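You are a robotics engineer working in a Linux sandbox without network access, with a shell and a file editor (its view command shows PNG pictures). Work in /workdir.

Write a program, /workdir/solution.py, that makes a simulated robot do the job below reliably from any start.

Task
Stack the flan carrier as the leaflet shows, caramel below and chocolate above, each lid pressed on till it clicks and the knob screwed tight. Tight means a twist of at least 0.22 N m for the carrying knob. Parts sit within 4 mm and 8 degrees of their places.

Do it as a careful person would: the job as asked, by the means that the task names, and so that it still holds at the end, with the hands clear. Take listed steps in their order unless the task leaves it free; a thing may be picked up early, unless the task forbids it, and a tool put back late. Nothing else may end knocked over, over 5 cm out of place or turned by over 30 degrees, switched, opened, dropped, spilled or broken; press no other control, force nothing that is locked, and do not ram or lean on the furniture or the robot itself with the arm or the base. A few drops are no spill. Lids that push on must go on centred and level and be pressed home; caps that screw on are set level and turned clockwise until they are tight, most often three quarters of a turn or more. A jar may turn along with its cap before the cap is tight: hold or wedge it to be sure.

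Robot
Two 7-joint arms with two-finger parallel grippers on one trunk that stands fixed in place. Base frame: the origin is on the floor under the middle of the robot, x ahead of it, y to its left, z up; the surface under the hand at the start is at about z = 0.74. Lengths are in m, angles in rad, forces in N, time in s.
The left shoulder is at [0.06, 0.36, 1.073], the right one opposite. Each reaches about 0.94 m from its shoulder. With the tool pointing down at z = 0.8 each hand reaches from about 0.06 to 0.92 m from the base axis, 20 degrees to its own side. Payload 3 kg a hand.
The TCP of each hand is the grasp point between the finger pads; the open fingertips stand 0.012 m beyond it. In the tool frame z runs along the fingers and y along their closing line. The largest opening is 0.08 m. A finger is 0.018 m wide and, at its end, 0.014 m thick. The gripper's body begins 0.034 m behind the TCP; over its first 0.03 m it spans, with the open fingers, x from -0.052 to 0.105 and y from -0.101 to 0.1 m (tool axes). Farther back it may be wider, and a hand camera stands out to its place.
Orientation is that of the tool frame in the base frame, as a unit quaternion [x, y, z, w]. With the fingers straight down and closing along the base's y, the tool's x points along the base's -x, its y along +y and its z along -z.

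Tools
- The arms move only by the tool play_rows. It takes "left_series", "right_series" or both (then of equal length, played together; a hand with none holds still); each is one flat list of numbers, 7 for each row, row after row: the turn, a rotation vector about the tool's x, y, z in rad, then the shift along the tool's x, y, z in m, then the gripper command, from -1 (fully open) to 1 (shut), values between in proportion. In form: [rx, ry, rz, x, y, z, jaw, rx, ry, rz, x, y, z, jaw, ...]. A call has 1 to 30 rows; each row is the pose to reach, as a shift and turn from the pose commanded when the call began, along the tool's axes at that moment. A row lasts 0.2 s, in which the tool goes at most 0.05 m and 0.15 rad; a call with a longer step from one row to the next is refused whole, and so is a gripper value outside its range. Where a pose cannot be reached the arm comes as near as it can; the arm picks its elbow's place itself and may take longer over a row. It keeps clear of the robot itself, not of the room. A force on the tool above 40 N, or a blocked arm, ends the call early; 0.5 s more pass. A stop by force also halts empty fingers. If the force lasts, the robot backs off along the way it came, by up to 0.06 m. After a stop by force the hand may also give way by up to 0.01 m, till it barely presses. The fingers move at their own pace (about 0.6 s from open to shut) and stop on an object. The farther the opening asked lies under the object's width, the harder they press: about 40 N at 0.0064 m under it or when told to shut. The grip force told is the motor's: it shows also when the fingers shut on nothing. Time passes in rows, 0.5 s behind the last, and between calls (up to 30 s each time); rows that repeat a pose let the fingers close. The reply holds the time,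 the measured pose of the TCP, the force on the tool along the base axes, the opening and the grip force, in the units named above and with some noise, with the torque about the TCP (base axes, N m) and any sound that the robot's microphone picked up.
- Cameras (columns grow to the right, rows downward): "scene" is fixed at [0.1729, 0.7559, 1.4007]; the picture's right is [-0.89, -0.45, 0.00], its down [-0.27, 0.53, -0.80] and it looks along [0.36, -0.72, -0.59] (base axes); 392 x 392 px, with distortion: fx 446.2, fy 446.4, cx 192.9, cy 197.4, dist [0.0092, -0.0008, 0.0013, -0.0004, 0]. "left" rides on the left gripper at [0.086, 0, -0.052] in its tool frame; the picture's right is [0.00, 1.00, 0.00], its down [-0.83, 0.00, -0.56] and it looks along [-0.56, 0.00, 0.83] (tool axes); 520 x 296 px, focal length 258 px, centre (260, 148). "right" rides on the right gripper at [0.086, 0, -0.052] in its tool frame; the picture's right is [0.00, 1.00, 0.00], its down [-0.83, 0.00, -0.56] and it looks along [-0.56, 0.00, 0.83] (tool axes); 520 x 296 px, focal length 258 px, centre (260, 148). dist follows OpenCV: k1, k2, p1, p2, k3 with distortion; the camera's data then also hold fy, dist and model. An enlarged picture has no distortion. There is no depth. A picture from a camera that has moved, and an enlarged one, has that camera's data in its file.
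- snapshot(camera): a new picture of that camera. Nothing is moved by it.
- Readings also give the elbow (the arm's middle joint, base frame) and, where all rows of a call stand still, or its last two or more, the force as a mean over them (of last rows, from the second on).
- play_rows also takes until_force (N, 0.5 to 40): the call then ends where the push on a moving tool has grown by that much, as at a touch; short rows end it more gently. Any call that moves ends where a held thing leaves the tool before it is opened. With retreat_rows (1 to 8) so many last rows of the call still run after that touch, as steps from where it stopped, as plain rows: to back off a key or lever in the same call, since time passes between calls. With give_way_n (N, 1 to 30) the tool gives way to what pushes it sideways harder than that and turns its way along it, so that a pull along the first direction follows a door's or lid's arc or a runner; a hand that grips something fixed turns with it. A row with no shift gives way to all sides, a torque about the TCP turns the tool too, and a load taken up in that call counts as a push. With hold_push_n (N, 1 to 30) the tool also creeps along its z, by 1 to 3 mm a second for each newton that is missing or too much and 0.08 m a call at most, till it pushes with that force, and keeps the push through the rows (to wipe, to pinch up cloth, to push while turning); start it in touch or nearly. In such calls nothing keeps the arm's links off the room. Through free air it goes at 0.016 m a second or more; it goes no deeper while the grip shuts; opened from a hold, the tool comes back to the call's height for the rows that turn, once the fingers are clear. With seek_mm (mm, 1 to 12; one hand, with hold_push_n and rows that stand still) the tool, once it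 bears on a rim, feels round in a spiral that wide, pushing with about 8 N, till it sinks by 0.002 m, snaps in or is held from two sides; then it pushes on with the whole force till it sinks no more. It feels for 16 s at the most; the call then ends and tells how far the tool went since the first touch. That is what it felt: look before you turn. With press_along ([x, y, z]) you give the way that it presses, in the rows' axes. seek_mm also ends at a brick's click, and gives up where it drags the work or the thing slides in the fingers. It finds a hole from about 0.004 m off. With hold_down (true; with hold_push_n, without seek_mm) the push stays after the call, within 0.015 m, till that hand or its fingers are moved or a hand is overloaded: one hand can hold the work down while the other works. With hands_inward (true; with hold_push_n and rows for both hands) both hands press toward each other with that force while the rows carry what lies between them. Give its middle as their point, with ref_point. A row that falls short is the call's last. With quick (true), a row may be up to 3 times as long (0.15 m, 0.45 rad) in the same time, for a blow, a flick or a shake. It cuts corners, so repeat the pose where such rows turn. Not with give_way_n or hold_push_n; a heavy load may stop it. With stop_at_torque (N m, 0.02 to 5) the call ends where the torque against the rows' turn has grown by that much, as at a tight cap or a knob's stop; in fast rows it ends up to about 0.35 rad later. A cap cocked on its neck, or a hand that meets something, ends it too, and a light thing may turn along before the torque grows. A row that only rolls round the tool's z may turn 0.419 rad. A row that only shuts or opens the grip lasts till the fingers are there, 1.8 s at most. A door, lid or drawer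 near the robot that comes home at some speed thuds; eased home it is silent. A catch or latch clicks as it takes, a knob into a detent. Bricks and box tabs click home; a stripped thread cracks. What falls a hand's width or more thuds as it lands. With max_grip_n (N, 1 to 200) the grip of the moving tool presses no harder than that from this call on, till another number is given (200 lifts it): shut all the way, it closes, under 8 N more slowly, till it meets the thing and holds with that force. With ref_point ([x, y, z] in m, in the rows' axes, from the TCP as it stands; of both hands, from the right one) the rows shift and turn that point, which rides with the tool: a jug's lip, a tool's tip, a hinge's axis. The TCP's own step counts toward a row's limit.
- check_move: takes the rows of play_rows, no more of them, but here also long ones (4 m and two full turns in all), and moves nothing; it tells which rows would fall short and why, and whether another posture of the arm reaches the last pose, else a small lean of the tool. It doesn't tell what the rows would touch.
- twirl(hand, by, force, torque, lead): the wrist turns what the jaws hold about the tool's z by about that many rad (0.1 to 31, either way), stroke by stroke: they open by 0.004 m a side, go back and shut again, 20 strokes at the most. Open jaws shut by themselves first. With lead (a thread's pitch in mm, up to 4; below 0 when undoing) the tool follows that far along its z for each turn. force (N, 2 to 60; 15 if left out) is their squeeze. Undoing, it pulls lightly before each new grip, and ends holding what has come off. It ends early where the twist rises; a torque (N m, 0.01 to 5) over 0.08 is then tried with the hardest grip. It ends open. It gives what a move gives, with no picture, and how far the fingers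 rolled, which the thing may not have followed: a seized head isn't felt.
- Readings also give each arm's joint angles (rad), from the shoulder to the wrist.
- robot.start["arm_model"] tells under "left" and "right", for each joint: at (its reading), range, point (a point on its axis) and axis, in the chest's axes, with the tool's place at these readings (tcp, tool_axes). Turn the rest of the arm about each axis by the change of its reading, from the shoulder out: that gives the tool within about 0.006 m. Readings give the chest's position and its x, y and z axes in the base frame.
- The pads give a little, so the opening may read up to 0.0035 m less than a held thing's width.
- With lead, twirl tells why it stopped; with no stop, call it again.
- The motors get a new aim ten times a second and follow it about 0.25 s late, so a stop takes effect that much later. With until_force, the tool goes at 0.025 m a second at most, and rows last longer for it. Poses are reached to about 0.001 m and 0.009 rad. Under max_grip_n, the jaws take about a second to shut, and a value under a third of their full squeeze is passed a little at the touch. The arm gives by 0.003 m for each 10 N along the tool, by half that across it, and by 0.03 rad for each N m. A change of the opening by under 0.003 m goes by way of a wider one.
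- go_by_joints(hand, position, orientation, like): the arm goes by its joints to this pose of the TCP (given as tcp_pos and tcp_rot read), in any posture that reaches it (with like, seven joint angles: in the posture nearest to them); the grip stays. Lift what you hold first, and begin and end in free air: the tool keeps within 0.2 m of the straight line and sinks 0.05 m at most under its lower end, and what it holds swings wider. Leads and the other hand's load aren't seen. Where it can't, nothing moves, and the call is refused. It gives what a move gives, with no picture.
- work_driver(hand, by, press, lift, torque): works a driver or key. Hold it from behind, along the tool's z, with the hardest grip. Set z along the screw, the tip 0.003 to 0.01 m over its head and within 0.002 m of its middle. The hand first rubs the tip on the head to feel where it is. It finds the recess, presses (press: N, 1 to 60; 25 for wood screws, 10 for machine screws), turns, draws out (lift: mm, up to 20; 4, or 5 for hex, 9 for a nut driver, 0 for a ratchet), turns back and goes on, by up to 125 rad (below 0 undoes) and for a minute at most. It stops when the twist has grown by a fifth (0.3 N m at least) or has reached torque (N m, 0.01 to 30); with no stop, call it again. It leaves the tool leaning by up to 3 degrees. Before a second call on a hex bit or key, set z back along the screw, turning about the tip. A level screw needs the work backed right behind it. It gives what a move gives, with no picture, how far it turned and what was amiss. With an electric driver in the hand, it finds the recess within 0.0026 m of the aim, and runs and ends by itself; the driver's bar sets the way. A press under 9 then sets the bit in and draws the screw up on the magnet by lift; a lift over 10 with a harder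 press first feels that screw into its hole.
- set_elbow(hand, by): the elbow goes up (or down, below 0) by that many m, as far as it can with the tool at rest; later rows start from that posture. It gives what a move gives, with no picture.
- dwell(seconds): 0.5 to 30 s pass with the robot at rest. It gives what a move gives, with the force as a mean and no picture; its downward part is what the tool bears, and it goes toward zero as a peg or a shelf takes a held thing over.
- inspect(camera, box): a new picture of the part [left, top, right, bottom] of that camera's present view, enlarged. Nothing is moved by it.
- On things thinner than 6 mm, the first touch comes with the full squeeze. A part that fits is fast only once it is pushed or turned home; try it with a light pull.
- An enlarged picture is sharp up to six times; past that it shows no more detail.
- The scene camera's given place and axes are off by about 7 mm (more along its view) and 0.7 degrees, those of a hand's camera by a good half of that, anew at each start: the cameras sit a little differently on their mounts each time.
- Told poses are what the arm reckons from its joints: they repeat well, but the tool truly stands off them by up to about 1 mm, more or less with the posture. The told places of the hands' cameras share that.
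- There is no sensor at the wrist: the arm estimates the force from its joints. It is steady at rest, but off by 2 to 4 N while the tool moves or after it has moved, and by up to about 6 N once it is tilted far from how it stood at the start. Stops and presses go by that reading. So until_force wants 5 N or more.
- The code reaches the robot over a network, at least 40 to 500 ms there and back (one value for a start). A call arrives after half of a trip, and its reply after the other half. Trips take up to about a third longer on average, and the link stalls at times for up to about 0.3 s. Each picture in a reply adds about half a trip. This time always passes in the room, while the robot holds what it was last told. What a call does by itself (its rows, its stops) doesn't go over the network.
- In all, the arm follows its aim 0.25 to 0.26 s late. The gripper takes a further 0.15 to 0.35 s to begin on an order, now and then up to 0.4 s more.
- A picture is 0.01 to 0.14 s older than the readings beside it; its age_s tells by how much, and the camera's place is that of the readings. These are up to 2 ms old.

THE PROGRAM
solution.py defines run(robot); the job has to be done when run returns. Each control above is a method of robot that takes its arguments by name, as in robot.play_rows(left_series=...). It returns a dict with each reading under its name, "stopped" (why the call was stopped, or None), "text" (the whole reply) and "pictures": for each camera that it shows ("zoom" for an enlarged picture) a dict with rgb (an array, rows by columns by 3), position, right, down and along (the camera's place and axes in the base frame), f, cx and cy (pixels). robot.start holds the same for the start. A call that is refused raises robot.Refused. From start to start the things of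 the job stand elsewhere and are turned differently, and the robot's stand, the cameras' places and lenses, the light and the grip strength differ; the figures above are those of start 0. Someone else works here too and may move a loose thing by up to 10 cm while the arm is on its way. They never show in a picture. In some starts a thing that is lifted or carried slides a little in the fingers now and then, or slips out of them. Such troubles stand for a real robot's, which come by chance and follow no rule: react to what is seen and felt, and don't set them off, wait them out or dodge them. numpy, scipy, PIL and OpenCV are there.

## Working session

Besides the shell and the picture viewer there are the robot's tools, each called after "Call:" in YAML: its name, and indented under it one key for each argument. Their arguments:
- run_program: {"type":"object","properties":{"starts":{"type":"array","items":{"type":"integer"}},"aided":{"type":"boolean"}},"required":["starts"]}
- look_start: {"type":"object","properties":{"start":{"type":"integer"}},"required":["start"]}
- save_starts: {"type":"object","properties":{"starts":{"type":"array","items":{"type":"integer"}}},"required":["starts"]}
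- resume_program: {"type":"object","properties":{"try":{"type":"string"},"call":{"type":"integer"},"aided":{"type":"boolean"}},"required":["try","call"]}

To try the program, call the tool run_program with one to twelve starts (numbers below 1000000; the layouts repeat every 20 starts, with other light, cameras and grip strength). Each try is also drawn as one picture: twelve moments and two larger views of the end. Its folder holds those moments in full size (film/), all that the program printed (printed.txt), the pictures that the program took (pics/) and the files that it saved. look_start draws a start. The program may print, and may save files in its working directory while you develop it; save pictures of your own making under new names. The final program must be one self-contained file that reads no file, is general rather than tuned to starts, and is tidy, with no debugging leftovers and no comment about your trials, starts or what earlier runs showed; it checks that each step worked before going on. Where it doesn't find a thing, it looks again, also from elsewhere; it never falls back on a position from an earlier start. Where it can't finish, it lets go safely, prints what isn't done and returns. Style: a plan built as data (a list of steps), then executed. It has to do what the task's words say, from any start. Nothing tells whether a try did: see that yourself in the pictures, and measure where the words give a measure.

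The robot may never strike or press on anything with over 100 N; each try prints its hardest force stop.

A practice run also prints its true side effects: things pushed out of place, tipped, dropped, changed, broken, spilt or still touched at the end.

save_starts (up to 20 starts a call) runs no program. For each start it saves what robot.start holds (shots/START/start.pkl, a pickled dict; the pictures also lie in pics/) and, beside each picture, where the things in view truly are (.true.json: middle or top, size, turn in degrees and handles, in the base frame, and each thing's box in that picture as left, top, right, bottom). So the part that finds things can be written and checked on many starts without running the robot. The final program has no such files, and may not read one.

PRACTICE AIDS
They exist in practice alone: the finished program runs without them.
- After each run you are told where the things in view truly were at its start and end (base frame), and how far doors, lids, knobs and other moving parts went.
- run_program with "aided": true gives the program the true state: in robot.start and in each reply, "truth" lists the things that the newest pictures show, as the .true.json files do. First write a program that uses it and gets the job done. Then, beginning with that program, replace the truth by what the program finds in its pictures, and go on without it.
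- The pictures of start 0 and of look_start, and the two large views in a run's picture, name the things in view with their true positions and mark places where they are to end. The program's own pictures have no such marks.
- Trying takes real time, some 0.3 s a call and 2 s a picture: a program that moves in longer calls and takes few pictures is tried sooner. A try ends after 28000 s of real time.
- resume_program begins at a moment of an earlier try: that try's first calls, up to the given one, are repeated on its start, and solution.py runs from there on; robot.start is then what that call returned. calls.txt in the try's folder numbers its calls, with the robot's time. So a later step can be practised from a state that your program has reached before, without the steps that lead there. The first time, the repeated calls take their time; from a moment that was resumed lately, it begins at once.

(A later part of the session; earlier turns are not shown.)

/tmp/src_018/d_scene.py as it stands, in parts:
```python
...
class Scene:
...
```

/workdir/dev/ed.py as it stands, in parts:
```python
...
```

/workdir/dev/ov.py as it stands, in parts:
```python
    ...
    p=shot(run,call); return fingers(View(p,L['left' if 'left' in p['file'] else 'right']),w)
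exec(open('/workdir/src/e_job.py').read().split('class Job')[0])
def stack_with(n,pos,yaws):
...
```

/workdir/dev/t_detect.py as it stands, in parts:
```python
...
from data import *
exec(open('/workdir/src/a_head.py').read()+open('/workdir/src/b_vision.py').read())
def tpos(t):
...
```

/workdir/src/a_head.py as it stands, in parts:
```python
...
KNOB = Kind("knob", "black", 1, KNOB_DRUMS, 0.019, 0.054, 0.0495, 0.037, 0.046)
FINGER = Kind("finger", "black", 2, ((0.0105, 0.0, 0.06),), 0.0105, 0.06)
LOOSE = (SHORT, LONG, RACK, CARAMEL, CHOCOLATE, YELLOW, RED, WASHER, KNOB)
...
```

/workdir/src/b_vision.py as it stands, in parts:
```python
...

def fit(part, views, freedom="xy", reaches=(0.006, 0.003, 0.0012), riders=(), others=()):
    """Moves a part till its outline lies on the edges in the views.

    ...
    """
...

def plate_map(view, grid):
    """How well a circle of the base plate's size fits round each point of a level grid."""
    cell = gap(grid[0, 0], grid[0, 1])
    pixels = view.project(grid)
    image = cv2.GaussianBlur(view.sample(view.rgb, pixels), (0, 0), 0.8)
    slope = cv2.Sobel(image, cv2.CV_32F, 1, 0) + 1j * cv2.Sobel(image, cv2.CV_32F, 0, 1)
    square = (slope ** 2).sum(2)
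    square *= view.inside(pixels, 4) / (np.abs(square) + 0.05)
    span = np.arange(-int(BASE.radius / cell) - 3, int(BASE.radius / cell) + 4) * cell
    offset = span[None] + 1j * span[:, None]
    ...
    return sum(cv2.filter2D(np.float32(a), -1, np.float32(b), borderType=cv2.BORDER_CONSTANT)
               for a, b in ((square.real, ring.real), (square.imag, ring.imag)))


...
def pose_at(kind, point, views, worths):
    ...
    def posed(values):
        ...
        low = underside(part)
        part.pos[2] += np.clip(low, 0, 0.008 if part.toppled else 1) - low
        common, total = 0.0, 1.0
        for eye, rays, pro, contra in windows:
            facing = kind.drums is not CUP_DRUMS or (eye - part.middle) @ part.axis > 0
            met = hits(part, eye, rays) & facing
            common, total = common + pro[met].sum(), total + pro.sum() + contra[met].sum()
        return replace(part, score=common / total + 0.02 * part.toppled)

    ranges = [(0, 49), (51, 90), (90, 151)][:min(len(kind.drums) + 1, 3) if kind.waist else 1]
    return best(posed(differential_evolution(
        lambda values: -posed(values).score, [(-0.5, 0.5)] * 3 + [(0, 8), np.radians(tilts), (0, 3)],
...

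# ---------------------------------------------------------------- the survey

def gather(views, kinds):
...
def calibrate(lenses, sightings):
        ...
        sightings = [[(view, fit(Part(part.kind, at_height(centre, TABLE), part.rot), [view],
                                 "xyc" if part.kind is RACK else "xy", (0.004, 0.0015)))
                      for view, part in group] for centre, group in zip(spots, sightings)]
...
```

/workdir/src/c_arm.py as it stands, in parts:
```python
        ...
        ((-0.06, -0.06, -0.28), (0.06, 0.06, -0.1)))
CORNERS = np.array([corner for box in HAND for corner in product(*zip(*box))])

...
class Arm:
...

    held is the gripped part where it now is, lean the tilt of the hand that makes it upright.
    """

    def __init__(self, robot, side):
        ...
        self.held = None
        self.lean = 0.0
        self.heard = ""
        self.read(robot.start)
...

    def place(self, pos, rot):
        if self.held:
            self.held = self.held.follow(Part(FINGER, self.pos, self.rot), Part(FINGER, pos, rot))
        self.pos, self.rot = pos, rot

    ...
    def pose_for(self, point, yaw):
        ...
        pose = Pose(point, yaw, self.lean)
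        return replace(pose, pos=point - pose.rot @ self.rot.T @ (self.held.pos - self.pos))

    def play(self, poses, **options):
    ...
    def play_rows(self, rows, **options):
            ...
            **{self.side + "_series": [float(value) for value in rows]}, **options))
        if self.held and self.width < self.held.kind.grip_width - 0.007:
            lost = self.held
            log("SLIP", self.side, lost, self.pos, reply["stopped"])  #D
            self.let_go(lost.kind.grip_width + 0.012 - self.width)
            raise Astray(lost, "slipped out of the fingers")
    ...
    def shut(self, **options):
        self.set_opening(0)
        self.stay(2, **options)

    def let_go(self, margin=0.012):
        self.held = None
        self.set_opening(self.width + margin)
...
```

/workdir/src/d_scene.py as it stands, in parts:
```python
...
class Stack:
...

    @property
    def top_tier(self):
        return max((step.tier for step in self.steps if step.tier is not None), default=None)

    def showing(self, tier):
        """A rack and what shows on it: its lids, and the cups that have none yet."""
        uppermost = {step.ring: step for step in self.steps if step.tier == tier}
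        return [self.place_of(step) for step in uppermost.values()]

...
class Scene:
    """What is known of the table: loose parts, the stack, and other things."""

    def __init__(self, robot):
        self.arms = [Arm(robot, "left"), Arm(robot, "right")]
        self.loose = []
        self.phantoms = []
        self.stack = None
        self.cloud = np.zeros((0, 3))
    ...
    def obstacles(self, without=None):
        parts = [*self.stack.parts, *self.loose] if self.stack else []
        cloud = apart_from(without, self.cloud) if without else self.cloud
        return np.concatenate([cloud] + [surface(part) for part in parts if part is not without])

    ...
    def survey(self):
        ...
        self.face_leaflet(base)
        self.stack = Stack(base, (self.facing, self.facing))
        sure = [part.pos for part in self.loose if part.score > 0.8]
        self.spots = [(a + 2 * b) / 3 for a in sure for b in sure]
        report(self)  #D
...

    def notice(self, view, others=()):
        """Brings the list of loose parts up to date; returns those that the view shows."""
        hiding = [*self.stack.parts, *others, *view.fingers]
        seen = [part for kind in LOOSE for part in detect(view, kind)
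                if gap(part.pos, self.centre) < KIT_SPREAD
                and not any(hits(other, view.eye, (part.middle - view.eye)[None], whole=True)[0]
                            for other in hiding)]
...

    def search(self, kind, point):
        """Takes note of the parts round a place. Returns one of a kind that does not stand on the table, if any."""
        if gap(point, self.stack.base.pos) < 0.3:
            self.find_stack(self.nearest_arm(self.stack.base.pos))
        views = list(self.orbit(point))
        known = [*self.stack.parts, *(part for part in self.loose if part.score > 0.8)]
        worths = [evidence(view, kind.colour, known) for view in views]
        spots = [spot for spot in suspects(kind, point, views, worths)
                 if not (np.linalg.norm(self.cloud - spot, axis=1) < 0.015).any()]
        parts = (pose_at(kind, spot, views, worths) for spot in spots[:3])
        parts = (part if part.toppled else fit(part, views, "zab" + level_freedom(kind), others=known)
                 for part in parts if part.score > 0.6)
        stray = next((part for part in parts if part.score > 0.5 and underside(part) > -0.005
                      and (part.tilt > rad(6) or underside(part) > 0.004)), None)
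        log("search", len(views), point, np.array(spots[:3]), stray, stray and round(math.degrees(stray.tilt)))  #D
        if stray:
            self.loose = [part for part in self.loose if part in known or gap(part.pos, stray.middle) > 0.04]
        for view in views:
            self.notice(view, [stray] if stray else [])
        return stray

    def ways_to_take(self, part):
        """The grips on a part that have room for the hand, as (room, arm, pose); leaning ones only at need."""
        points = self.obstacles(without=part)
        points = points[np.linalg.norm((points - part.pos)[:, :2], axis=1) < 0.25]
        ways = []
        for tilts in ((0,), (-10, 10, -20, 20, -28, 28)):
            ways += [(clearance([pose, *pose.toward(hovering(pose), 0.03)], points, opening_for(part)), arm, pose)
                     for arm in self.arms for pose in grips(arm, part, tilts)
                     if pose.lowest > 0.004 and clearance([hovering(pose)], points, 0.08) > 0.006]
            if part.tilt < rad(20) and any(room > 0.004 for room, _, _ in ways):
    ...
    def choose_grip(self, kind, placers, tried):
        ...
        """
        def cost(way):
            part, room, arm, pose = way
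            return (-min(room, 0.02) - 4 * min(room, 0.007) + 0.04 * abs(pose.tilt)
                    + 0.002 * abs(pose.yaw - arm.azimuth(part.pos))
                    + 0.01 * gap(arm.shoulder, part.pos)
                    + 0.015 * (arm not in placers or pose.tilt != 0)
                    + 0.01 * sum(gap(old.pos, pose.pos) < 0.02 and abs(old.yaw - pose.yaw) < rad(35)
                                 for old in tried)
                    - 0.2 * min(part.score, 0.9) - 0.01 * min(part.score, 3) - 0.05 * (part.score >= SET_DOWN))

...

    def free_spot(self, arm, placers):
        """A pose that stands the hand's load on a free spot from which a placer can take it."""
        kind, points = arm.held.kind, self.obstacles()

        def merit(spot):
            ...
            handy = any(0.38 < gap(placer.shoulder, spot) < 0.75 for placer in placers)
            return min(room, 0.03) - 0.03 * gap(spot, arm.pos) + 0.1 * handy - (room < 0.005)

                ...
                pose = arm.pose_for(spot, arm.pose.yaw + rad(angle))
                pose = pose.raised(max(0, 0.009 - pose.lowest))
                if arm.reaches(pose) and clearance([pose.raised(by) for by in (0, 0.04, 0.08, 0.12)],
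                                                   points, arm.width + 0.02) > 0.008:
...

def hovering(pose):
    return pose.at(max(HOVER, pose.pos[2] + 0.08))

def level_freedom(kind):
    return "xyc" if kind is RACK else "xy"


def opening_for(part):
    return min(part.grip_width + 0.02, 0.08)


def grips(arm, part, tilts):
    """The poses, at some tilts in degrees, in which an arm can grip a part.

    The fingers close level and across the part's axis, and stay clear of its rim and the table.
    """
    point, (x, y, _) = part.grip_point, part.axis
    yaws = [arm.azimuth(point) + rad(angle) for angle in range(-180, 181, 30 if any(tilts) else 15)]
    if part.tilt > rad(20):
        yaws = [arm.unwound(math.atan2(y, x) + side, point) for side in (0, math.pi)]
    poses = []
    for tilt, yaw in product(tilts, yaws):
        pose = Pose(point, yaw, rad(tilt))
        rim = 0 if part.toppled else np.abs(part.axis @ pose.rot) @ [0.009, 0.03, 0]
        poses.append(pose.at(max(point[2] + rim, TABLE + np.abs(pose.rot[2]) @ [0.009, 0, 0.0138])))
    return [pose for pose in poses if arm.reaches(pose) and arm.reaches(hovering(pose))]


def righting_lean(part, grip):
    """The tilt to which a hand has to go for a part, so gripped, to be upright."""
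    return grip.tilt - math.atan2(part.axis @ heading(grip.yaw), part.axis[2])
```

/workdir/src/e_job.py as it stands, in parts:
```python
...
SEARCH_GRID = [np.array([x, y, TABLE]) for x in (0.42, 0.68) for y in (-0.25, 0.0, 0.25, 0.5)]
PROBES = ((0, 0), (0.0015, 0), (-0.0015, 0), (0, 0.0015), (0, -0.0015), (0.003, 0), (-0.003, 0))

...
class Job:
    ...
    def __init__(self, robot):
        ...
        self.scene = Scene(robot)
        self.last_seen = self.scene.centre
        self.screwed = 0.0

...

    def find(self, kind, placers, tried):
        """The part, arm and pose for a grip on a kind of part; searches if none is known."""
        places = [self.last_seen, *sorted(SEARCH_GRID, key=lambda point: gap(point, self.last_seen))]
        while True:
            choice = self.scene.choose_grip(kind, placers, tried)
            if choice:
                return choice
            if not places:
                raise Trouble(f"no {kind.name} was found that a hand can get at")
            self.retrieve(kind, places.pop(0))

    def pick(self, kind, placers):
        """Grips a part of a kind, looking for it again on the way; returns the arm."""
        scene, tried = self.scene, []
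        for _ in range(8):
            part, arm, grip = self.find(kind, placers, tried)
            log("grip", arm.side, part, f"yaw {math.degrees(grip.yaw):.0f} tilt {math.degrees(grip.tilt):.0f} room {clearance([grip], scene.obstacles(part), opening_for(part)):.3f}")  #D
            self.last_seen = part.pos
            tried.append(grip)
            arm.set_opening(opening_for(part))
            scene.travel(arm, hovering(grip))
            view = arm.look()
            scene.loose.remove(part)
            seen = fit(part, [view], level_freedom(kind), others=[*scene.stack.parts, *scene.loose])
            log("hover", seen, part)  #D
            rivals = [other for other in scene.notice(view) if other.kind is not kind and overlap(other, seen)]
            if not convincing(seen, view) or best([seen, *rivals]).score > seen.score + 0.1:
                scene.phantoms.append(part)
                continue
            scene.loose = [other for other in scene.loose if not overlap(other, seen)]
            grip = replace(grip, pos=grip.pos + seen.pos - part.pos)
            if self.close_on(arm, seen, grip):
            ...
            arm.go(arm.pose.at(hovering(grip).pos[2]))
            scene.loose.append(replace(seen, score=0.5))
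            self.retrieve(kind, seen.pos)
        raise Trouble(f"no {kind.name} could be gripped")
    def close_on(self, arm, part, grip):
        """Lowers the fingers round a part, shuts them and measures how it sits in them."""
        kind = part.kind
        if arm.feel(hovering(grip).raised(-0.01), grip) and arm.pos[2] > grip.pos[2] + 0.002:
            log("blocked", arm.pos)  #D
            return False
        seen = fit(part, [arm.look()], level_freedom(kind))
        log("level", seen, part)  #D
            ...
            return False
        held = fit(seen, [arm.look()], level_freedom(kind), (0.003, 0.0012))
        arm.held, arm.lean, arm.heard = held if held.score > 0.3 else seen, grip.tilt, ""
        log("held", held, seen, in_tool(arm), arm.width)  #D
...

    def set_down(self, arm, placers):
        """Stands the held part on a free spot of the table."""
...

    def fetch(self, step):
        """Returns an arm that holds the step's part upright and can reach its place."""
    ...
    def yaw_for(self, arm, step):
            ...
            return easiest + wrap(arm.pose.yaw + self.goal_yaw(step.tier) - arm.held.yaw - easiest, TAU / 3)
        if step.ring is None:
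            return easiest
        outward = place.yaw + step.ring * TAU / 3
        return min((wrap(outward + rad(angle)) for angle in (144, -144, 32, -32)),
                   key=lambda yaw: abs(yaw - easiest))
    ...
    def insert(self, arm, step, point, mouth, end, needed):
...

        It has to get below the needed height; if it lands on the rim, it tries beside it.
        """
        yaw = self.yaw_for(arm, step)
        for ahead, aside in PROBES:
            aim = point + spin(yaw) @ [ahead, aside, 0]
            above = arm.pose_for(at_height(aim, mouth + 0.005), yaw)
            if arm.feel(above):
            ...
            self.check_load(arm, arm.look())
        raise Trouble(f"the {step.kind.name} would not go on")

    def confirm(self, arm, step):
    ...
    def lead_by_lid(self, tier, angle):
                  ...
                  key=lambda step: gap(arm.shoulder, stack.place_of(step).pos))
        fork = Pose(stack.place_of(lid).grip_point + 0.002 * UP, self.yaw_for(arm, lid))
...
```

```bash
cd /workdir && cp -r src /tmp/src_027 && python - <<'E'
import sys; sys.path.insert(0,'dev')
from ed import edit, between
edit('src/a_head.py',[
('''FINGER = Kind(''','''TIN = Kind("cup's steel", "steel", 6, ((0.0227, 0.0003, 0.02), (0.0268, 0.02, 0.0398)), 0.027, 0.04)
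FINGER = Kind('''),
('''    @property
    def grip_point(self):
        return self.pos + self.axis * (self.kind.waist if self.toppled else self.kind.grip_height)

    @property
    def grip_width(self):
        return 2 * self.kind.radius if self.toppled else self.kind.grip_width
''','''    def hold(self, closing=np.zeros(3)):
        """The point at which fingers that close along a line take the part, and its width there."""
        kind, lengthwise = self.kind, abs(self.axis @ closing)
        if not self.toppled:
            return self.pos + self.axis * kind.grip_height, kind.grip_width
        return (self.pos + self.axis * (kind.waist + lengthwise * (kind.height / 2 - kind.waist)),
                2 * kind.radius * math.sqrt(max(0, 1 - lengthwise ** 2)) + kind.height * lengthwise)
'''),
])
edit('src/b_vision.py',[
('''def plate_map(view, grid):
    """How well a circle of the base plate's size fits round each point of a level grid."""
    cell = gap(grid[0, 0], grid[0, 1])
    pixels = view.project(grid)
    image = cv2.GaussianBlur(view.sample(view.rgb, pixels), (0, 0), 0.8)
    slope = cv2.Sobel(image, cv2.CV_32F, 1, 0) + 1j * cv2.Sobel(image, cv2.CV_32F, 0, 1)
    square = (slope ** 2).sum(2)
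    square *= view.inside(pixels, 4) / (np.abs(square) + 0.05)
''','''def edge_field(image):
    """Per pixel a complex number: its size tells an edge, its angle is twice that of the edge's normal."""
    image = cv2.GaussianBlur(image, (0, 0), 0.8)
    slope = cv2.Sobel(image, cv2.CV_32F, 1, 0) + 1j * cv2.Sobel(image, cv2.CV_32F, 0, 1)
    square = (slope ** 2).sum(2)
    return square / (np.abs(square) + 0.05)


def plate_map(view, grid):
    """How well a circle of the base plate's size fits round each point of a level grid."""
    cell = gap(grid[0, 0], grid[0, 1])
    pixels = view.project(grid)
    edges = edge_field(view.sample(view.rgb, pixels)) * view.inside(pixels, 4)
'''),
("((square.real, ring.real), (square.imag, ring.imag))","((edges.real, ring.real), (edges.imag, ring.imag))"),
('''        part.pos[2] += np.clip(low, 0, 0.008 if part.toppled else 1) - low
        common, total = 0.0, 1.0
        for eye, rays, pro, contra in windows:
            facing = kind.drums is not CUP_DRUMS or (eye - part.middle) @ part.axis > 0
            met = hits(part, eye, rays) & facing
''','''        part.pos[2] += np.clip(low, 0, 0.008 if part.toppled else 1) - low
        common, total = 0.0, 1.0
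        for eye, rays, pro, contra in windows:
            met = hits(part, eye, rays)
'''),
('''    ranges = [(0, 49), (51, 90), (90, 151)][:min(len(kind.drums) + 1, 3) if kind.waist else 1]
''','''    topples = kind.waist and kind.drums is not CUP_DRUMS
    ranges = [(0, 49), (51, 90), (90, 180)][:min(len(kind.drums) + 1, 3) if topples else 1]
'''),
('''# ---------------------------------------------------------------- the survey
''','''def strays_by_colour(kind, around, views, known):
    """Yields the parts of a kind round a place that have toppled, lean or lie on something."""
    worths = [evidence(view, kind.colour, known) for view in views]
    for spot in suspects(kind, around, views, worths)[:4]:
        part = pose_at(kind, spot, views, worths)
        log("   suspect", spot, part, round(math.degrees(part.tilt)))  #D
        if part.score > 0.6 and not part.toppled:
            part = fit(part, views, "zab" + level_freedom(kind), others=known)
            if part.score > 0.5 and underside(part) > -0.005 and (part.tilt > rad(6) or underside(part) > 0.004):
                yield part
        elif part.score > 0.6:
            yield part


def steel_edges(part, view):
    """Points on the rims and sides of a part that a view shows, and what the edge field is to be there."""
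    x, y, _ = (view.eye - part.pos) @ part.rot
    points, along = [], []
    for _, outer, _, low, high in solids(part.kind):
        rim, half = circle(outer, 20), math.acos(outer / max(outer, math.hypot(x, y)))
        z = np.outer(np.linspace(low + 0.004, high - 0.004, 3), UP)
        points += [rim + low * UP, rim + high * UP, *(outer * heading(math.atan2(y, x) + side) + z
                                                      for side in (-half, half))]
        along += [np.cross(UP, rim), np.cross(UP, rim), np.tile(outer * UP, (6, 1))]
    points, along = part.pos + np.concatenate(points) @ part.rot.T, np.concatenate(along) @ part.rot.T
    shown = ~hits(part, view.eye, points - view.eye, 0.98)
    line = (view.project(points + 0.01 * along) - view.project(points))[shown] @ [1, 1j]
    return points[shown], -line / line.conj()


def toppled_cups(around, views, known):
    """Yields the cups round a place that lie on their side or stand on their head, by their steel."""
    fields = [cv2.GaussianBlur(np.float32(np.dstack([edges.real, edges.imag])), (0, 0), 1.0)
              for edges in (edge_field(view.rgb) for view in views)]
    shifts, guesses = level_grid(np.zeros(3), 0.03, 0.003).reshape(-1, 3), []
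    for tile in level_grid(at_height(around, TABLE), 0.15, 0.06).reshape(-1, 3):
        free = np.all([np.linalg.norm((tile + shifts - part.middle)[:, :2], axis=1) > part.kind.radius + 0.012
                       for part in known], 0)
        for yaw, tilt in [(0, 180), *product(range(0, 360, 20), (77, 90))] if free.any() else ():
            part = Part(TIN, tile, spin(rad(yaw)) @ turn([0, rad(tilt), 0]))
            part.pos = 2 * tile - at_height(part.middle, TABLE + underside(part))
            votes, count = np.zeros((2, len(shifts)))
            for view, edges in zip(views, fields):
                points, expected = steel_edges(part, view)
                pixels = view.project(points + shifts[:, None])
                inside = view.inside(pixels)
                votes += ((view.sample(edges, pixels) @ [1, 1j] * expected.conj()).real.clip(0) * inside).sum(1)
                count += inside.sum(1)
            votes *= free / np.maximum(count, 150)
            guesses.append(replace(part, pos=part.pos + shifts[votes.argmax()], score=votes.max()))
    guesses = sorted(guesses, key=lambda guess: -guess.score)[:16]
    parts = [fit(guess, views, "xyc", (0.003, 0.002), others=known) for guess in guesses]
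    parts = [replace(part, score=part.score + guess.score) for part, guess in zip(parts, guesses)]
    yield from sorted((part for part in parts if part.score > 0.87), key=lambda part: -part.score)


# ---------------------------------------------------------------- the survey
'''),
('''def fit(part, views, freedom''','''def level_freedom(kind):
    """What may change about a part that stands on the table."""
    return "xyc" if kind is RACK else "xy"


def fit(part, views, freedom'''),
('''                                 "xyc" if part.kind is RACK else "xy", (0.004, 0.0015)))''','''                                 level_freedom(part.kind), (0.004, 0.0015)))'''),
])
edit('src/c_arm.py',[
('''CORNERS = np.array(''','''CAMERA = np.array([0.086, 0.0, -0.052])
CORNERS = np.array('''),
('''    held is the gripped part where it now is, lean the tilt of the hand that makes it upright.
''','''    held is the gripped part where it now is, lean the tilt of the hand that makes it upright,
    gripped the opening at which the fingers last came to rest on something.
'''),
('''        self.lean = 0.0
''','''        self.lean = self.gripped = 0.0
'''),
('''    def place(self, pos, rot):
        if self.held:
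            self.held = self.held.follow(Part(FINGER, self.pos, self.rot), Part(FINGER, pos, rot))
''','''    def load_at(self, pos, rot):
        return self.held.follow(Part(FINGER, self.pos, self.rot), Part(FINGER, pos, rot))

    def place(self, pos, rot):
        if self.held:
            self.held = self.load_at(pos, rot)
'''),
('''        return replace(pose, pos=point - pose.rot @ self.rot.T @ (self.held.pos - self.pos))
''','''        return replace(pose, pos=2 * point - self.load_at(point, pose.rot).pos)
'''),
('''self.width < self.held.kind.grip_width - 0.007:''','''self.width < 0.65 * self.gripped:'''),
('''self.let_go(lost.kind.grip_width + 0.012 - self.width)''','''self.let_go(self.gripped + 0.012 - self.width)'''),
('''        self.stay(2, **options)

    def let_go''','''        self.stay(2, **options)
        self.gripped = self.width

    def let_go'''),
])
edit('src/d_scene.py',[
('''    """What is known of the table: loose parts, the stack, and other things."""
''','''    """What is known of the table.

    loose are the parts that stand on it, strays those that have toppled or lean, and
    phantoms sightings that a closer look did not bear out. The cloud is all else.
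    """
'''),
('''        self.loose = []
        self.phantoms = []
''','''        self.loose, self.strays, self.phantoms = [], [], []
        self.first_views, self.kit = [], []
'''),
('''        parts = [*self.stack.parts, *self.loose] if self.stack else []
        cloud = apart_from(without, self.cloud) if without else self.cloud
''','''        parts = [*self.stack.parts, *self.loose, *self.strays] if self.stack else []
        cloud = apart_from(without, self.cloud) if without in self.loose else self.cloud
'''),
('''        self.stack = Stack(base, (self.facing, self.facing))
''','''        self.stack = Stack(base, (self.facing, self.facing))
        self.first_views, self.kit = views, [base, *self.loose]
'''),
('''    def notice(self, view, others=()):
        """Brings the list of loose parts up to date; returns those that the view shows."""
        hiding = [*self.stack.parts, *others, *view.fingers]
''','''    def is_foreign(self, part):
        """Whether the survey already showed a look-alike of a part at its place, beside the whole kit."""
        if (any(gap(other.pos, part.middle) < other.kind.radius + 0.025 for other in self.kit)
                or part.kind in LOOSE and not part.toppled and count_sure(part.kind, self.kit) < part.kind.count):
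            return False
        if part.kind is TIN:
            return fit(part, self.first_views, "xy", (0.003, 0.002)).score > 0.3
        shares = [share for share, area in (coverage(part, view) for view in self.first_views) if area]
        return np.median(shares or [0]) > 0.4

    def notice(self, view, others=()):
        """Brings the list of loose parts up to date; returns those that the view shows."""
        hiding = [*self.stack.parts, *self.strays, *others, *view.fingers]
'''),
('''                if gap(part.pos, self.centre) < KIT_SPREAD
                and not any(hits(''','''                if gap(part.pos, self.centre) < KIT_SPREAD and not self.is_foreign(part)
                and not any(hits('''),
('''def level_freedom(kind):
    return "xyc" if kind is RACK else "xy"


def opening_for(part):
    return min(part.grip_width + 0.02, 0.08)
''','''def count_sure(kind, parts):
    return sum(part.kind is kind and part.score > 0.8 for part in parts)


def opening_for(part, grip):
    return min(part.hold(grip.rot[:, 1])[1] + 0.02, 0.08)
'''),
('''        for tilts in ((0,), (-10, 10, -20, 20, -28, 28)):
            ways += [(clearance([pose, *pose.toward(hovering(pose), 0.03)], points, opening_for(part)), arm, pose)
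                     for arm in self.arms for pose in grips(arm, part, tilts)
''','''        for tilts in ((0,), (-10, 10, -20, 20, -28, 28)):
            ways += [(clearance([pose, *pose.toward(hovering(pose), 0.03)], points, opening_for(part, pose)),
                      arm, pose) for arm in self.arms for pose in grips(arm, part, tilts)
'''),
('''        def cost(way):
            part, room, arm, pose = way
            return (-min(room, 0.02) - 4 * min(room, 0.007) + 0.04 * abs(pose.tilt)
''','''        def cost(way):
            part, room, arm, pose = way
            eye = pose.pos + pose.rot @ CAMERA
            hidden = any(hits(other, eye, (part.pos - eye)[None], whole=True)[0]
                         for other in self.loose if other is not part and gap(other.pos, part.pos) < 0.13)
            return (-min(room, 0.02) - 4 * min(room, 0.007) + 0.04 * abs(pose.tilt) + 0.008 * hidden
'''),
('''                    + 0.01 * sum(gap(old.pos, pose.pos) < 0.02 and abs(old.yaw - pose.yaw) < rad(35)
                                 for old in tried)
''','''                    + 0.01 * times_tried(pose, tried)
'''),
('''def hovering(pose):''','''def times_tried(pose, tried):
    return sum(gap(old.pos, pose.pos) < 0.02 and abs(old.yaw - pose.yaw) < rad(35) for old in tried)


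def hovering(pose):'''),
('''    def free_spot(self, arm, placers):
        """A pose that stands the hand's load on a free spot from which a placer can take it."""
''','''    def free_spot(self, arm, placers, wanted):
        """A pose that sets the hand's load on a spot with the wanted room, from which a placer can take it."""
'''),
("return min(room, 0.03) - 0.03","return min(room, wanted) - 0.03"),
('''                pose = pose.raised(max(0, 0.009 - pose.lowest))
''','''                pose = pose.raised(max(0.009 - pose.lowest, -underside(arm.load_at(pose.pos, pose.rot))))
'''),
])
between('src/d_scene.py','''    def search(self, kind, point):''','''    def ways_to_take(self, part):''','''    def search(self, kind, point):
        """Takes note of the parts round a place; returns a stray of a kind if there is one."""
        if gap(point, self.stack.base.pos) < 0.3:
            self.find_stack(self.nearest_arm(self.stack.base.pos))
        views = list(self.orbit(point))
        self.loose, self.strays = ([part for part in parts if part.kind is not kind or gap(part.middle, point) > 0.035]
                                   for parts in (self.loose, self.strays))
        stray = self.adopt(kind, strays_by_colour(kind, point, views, self.known()))
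        for view in views:
            self.notice(view)
        missing = kind.count - count_sure(kind, self.loose) - sum(part.kind is kind for part in self.stack.parts)
        if kind.drums is CUP_DRUMS and missing > 0 and not stray:
            stray = self.adopt(kind, toppled_cups(point, views, self.known()))
        log("search", len(views), point, stray, stray and round(math.degrees(stray.tilt)))  #D
        return stray

    def known(self):
        return [*self.stack.parts, *self.strays, *(part for part in self.loose if part.score > 0.8)]

    def adopt(self, kind, sightings):
        """Books the first sighting that is not something else's as a stray of a kind, and returns it."""
        for part in sightings:
            if not (np.linalg.norm(self.cloud - part.middle, axis=1) < 0.012).any() and not self.is_foreign(part):
                self.loose = [other for other in self.loose if other.score > 0.8 or gap(other.pos, part.middle) > 0.04]
                self.strays.append(replace(part, kind=kind, score=1.0))
                return self.strays[-1]
            log("   foreign", part)  #D
        return None

''')
between('src/d_scene.py','''def grips(arm, part, tilts):''','''def righting_lean(part, grip):''','''def grips(arm, part, tilts):
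    """The poses, at some tilts in degrees, in which an arm can grip a part.

    The fingers close level, and stay clear of the part's rim and the table. A part
    that leans is gripped across its axis, one that lies in any direction.
    """
    x, y, _ = part.axis
    first = math.atan2(y, x) if part.tilt > rad(20) else arm.azimuth(part.pos)
    step = 180 if part.tilt > rad(20) and not part.toppled else 30 if any(tilts) else 15
    poses = []
    for tilt, angle in product(tilts, range(0, 360, step)):
        pose = Pose(part.pos, arm.unwound(first + rad(angle), part.pos), rad(tilt))
        point, _ = part.hold(pose.rot[:, 1])
        rim = 0 if part.toppled else np.abs(part.axis @ pose.rot) @ [0.009, 0.03, 0]
        lowest = TABLE + np.abs(pose.rot[2]) @ [0.009, 0, 0.0138]
        poses.append(replace(pose, pos=at_height(point, max(point[2] + rim, lowest))))
    return [pose for pose in poses if arm.reaches(pose) and arm.reaches(hovering(pose))]


''')
edit('src/d_scene.py',[('''    return grip.tilt - math.atan2(part.axis @ heading(grip.yaw), part.axis[2])''',
'''    lean = grip.tilt - math.atan2(part.axis @ heading(grip.yaw), part.axis[2])
    return rad(45) + wrap(lean - rad(45))''')])
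between('src/e_job.py','''    def find(self, kind, placers, tried):''','''    def pick(self, kind, placers):''','''    def find(self, kind, placers, tried):
        """The part, arm and pose for a grip on a kind of part; searches, first where one went missing."""
        places = [part.middle for part in reversed(self.missed) if part.kind is kind]
        places += sorted(SEARCH_GRID, key=lambda point: gap(point, [*places, self.scene.centre][0]))
        while True:
            choice = self.scene.choose_grip(kind, placers, tried)
            if choice:
                return choice
            if not places:
                raise Trouble(f"no {kind.name} was found that a hand can get at")
            self.retrieve(kind, places[0])
            places = [point for point in places if gap(point, places[0]) > 0.06]

''')
between('src/e_job.py','''    def set_down(self, arm, placers):''','''    def fetch(self, step):''','''    def set_down(self, arm, placers, room=0.03):
        """Stands the held part on a free spot of the table, and returns it."""
        scene = self.scene
        for _ in range(3):
            pose = scene.free_spot(arm, placers, room)
            scene.travel(arm, hovering(pose))
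            scene.notice(arm.look(), [arm.held])
            if gap(scene.free_spot(arm, placers, room).pos, pose.pos) < 0.01:
                break
        if not arm.feel(pose.raised(0.008), expected=0.006):
            arm.feel(pose.raised(-0.003), step=0.0015, expected=0.012)
        part = Part(arm.held.kind, at_height(arm.held.middle, TABLE), spin(arm.held.yaw), SET_DOWN)
        arm.let_go()
        scene.loose.append(part)
        arm.go(arm.pose.at(HOVER))
        log("down", part)  #D
        return part

    def retrieve(self, kind, point):
        """Searches round a place, and goes on till a stray of a kind there is seen to stand on the table."""
        tried = []
        for _ in range(7):
            part = self.scene.search(kind, point)
            if not part:
                return
            self.missed.append(self.rescue(part, tried))
            point = self.missed[-1].middle
        raise Trouble(f"the fallen {kind.name} could not be stood up")

    def rescue(self, part, tried):
        """Tries to grip a stray and set it on a roomy spot, as upright as the hand can turn it; returns it."""
        def cost(way):
            room, _, grip = way
            lean = righting_lean(part, grip)
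            return (abs(lean - np.clip(lean, *LEANS)) + 0.3 * abs(lean) + 2 * abs(part.axis @ grip.rot[:, 1])
                    - 150 * min(room, 0.007) + times_tried(grip, tried))

        scene = self.scene
        _, arm, grip = min(scene.ways_to_take(part), key=cost, default=(None,) * 3)
        if not arm:
            self.missed.append(part)
            raise Trouble(f"no hand can get at the fallen {part.kind.name}")
        log("rescue", arm.side, grip.pos, np.degrees([grip.yaw, grip.tilt, righting_lean(part, grip)]).round(), round(_, 4), round(abs(part.axis @ grip.rot[:, 1]), 2))  #D
        tried.append(grip)
        arm.set_opening(opening_for(part, grip))
        scene.travel(arm, hovering(grip))
        if not arm.feel(hovering(grip).raised(-0.01), grip) or arm.pos[2] < grip.pos[2] + 0.008:
            arm.shut()
        log("rescue grip", arm.pos, arm.width)  #D
        if not 0.012 < arm.width < part.hold(grip.rot[:, 1])[1] + 0.0025:
            arm.let_go(0.005)
            arm.go(arm.pose.at(hovering(grip).pos[2]))
            return part
        scene.strays.remove(part)
        arm.held, arm.lean = part, float(np.clip(righting_lean(part, grip), *LEANS))
        outward = at_height(part.middle - scene.stack.base.pos, 0)
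        under = BASE.radius + part.kind.radius + 0.005 - np.linalg.norm(outward)
        if under > 0 and underside(part) < 0.012 and scene.stack.top_tier is not None:
            arm.feel(replace(grip, pos=arm.pos + outward / np.linalg.norm(outward) * under + 0.003 * UP))
        return self.set_down(arm, scene.arms, 0.09)

''')
edit('src/e_job.py',[
('''PROBES = ((0, 0), (0.0015, 0), (-0.0015, 0), (0, 0.0015), (0, -0.0015), (0.003, 0), (-0.003, 0))''',
 '''PROBES = ((0, 0), (-0.0015, 0), (0.0015, 0), (0, 0.0015), (0, -0.0015), (-0.003, 0), (0.003, 0))'''),
('''        self.last_seen = self.scene.centre
''','''        self.missed = []
'''),
("scene.obstacles(part), opening_for(part)):.3f}","scene.obstacles(part), opening_for(part, grip)):.3f}"),
('''            self.last_seen = part.pos
            tried.append(grip)
            arm.set_opening(opening_for(part))
''','''            tried.append(grip)
            arm.set_opening(opening_for(part, grip))
'''),
('''others=[*scene.stack.parts, *scene.loose])
            log("hover"''','''others=scene.known())
            log("hover"'''),
('''                scene.phantoms.append(part)
                continue
''','''                scene.phantoms.append(part)
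                self.missed += [part] if part.score > 0.8 else []
                continue
'''),
('''            scene.loose.append(replace(seen, score=0.5))
''','''            scene.loose.append(seen)
            self.missed.append(seen)
'''),
('''        kind = part.kind
        if arm.feel(hovering''','''        kind, others = part.kind, self.scene.known()
        if arm.feel(hovering'''),
("seen = fit(part, [arm.look()], level_freedom(kind))","seen = fit(part, [arm.look()], level_freedom(kind), others=others)"),
("level_freedom(kind), (0.003, 0.0012))\n        arm.held,","level_freedom(kind), (0.003, 0.0012), others=others)\n        arm.held,"),
('''        It has to get below the needed height; if it lands on the rim, it tries beside it.
        """
        yaw = self.yaw_for(arm, step)
        for ahead, aside in PROBES:
''','''        It has to get below the needed height; if it lands on the rim, it tries beside it.
        A ring that is missed may have turned away; a part that misses the rod needs a new grip.
        """
        yaw = self.yaw_for(arm, step)
        for ahead, aside in PROBES if step.ring is None else PROBES[:3]:
'''),
('''        raise Trouble(f"the {step.kind.name} would not go on")
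''','''        if step.ring is None:
            raise Astray(self.set_down(arm, [arm]), "would not go on the rod")
        raise Trouble(f"the {step.kind.name} would not go in")
'''),
('''        self.last_seen = part.pos
        astray(part)  #D''','''        self.missed.append(part)
        astray(part)  #D'''),
("Pose(stack.place_of(lid).grip_point + 0.002 * UP, self","Pose(stack.place_of(lid).hold()[0] + 0.002 * UP, self"),
("scene.stack.place_of(step).grip_point) > 0.02","scene.stack.place_of(step).hold()[0]) > 0.02"),
("Pose(knob.grip_point, self","Pose(knob.hold()[0], self"),
("arm.set_opening(opening_for(knob))","arm.set_opening(opening_for(knob, grip))"),
])
E
python dev/build.py; grep -n "grip_point\|last_seen\|\.grip_width" src/*.py | cut -c1-150
```

```text
1966 lines
src/a_head.py:101:            return self.pos + self.axis * kind.grip_height, kind.grip_width
src/e_job.py:93:        if not -0.0045 < arm.width - kind.grip_width < 0.002:
src/e_job.py:355:        arm.set_opening(lid.kind.grip_width + 0.016)
src/e_job.py:359:            arm.set_opening(lid.kind.grip_width + 0.0015)
```

```bash
cd /workdir; ls; wc -l src/*.py; cat dev/build.py; cat dev/drops.py; cat exp/e6.py
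```

```text
dev
exp
pics
runs
shots
solution.py
src
start0
  159 src/a_head.py
  582 src/b_vision.py
  237 src/c_arm.py
  431 src/d_scene.py
  504 src/e_job.py
 1913 total
import sys,glob,re
final='final' in sys.argv
text='\n'.join(open(f).read().rstrip('\n')+'\n\n' for f in sorted(glob.glob('/workdir/src/*.py'))).rstrip('\n')+'\n'
if final:
    text=''.join(l for l in text.splitlines(True) if not l.rstrip().endswith('#D'))
    text=re.sub(r'traced\((self\.robot\.\w+\([^()]*\))\)',r'\1',text)
else: text+=open('/workdir/dev/debug.py').read()
open('/workdir/solution.py','w').write(text); compile(text,'solution.py','exec'); print(len(text.splitlines()),'lines')

# ---- practice only: lets parts fall on purpose
import random as _r
class Dropper:
    def __init__(self, robot):
        self._robot, self.job, self.phase = robot, None, None
        self.rng = _r.Random(int(abs(sum(robot.start["pictures"]["scene"]["rgb"].ravel()[::97].astype(int)))))
    def __getattr__(self, name): return getattr(self._robot, name)
    def arm_drop(self):
        self.phase = self.rng.choice(["travel"] * 5 + ["hover"] * 2 + ["descent"] * 3); self.guarded = 0
    def play_rows(self, **kw):
        key = "left_series" if "left_series" in kw else "right_series"
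        arm = self.job.scene.arms[key[0] == "r"]; rows = np.reshape(kw[key], (-1, 7)); k = None
        if self.phase and arm.held and arm.lean == 0:
            if "until_force" in kw:
                self.guarded += 1
                if self.phase == "hover": k = 0
                if self.phase == "descent" and self.guarded == 2: k = self.rng.randrange(0, max(1, int(len(rows) * 0.6)))
            elif self.phase == "travel" and len(rows) > 6: k = self.rng.randrange(2, len(rows) - 3)
        if k is None: return self._robot.play_rows(**kw)
        log("DROP", self.phase, k, len(rows), arm.held.kind.name); moving = self.phase == "travel"; self.phase = None
        wide = max(-1.0, 1 - (arm.width + 0.012) / 0.04)
        if moving:
            rows = rows[:k + 3].copy(); rows[k:, 6] = wide
            self._robot.play_rows(**{key: rows.ravel().tolist()})
        else:
            if k: self._robot.play_rows(**{**kw, key: rows[:k].ravel().tolist()}); _T["calls"] += 1
            self._robot.play_rows(**{key: [0, 0, 0, 0, 0, 0, wide] * 3})
        _T["calls"] += 1
        return self._robot.play_rows(**{key: [0, 0, 0, 0, 0, 0, max(wide, 1 - (arm.held.kind.grip_width - 0.011) / 0.04)] * 3})

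def run(robot):
    robot = Dropper(robot); job = robot.job = Job(robot); scene = job.scene
    scene.survey()
    hover = job.hover; want = [False]
    def hover2(*a):
        if want[0]: robot.arm_drop(); want[0] = False
        return hover(*a)
    job.hover = hover2
    steps = [s for s in PLAN if s.action in ("thread", "seat", "press", "start")]
    chosen = robot.rng.sample(steps, 3) + robot.rng.sample([s for s in steps if s.kind in (SHORT, LONG, KNOB, WASHER)], 1)
    for step in PLAN:
        if step.action == "align": continue
        if step.action == "screw":
            arm = job.at_knob(step); log("at knob", arm.pos, scene.stack.base); arm.let_go(); break
        want[0] = step in chosen
        ok = job.carry_out(step); robot.phase = None
        if not ok:
            print("FAILED", step.action, step.kind.name); break
    job.finish(); summary(job)
```

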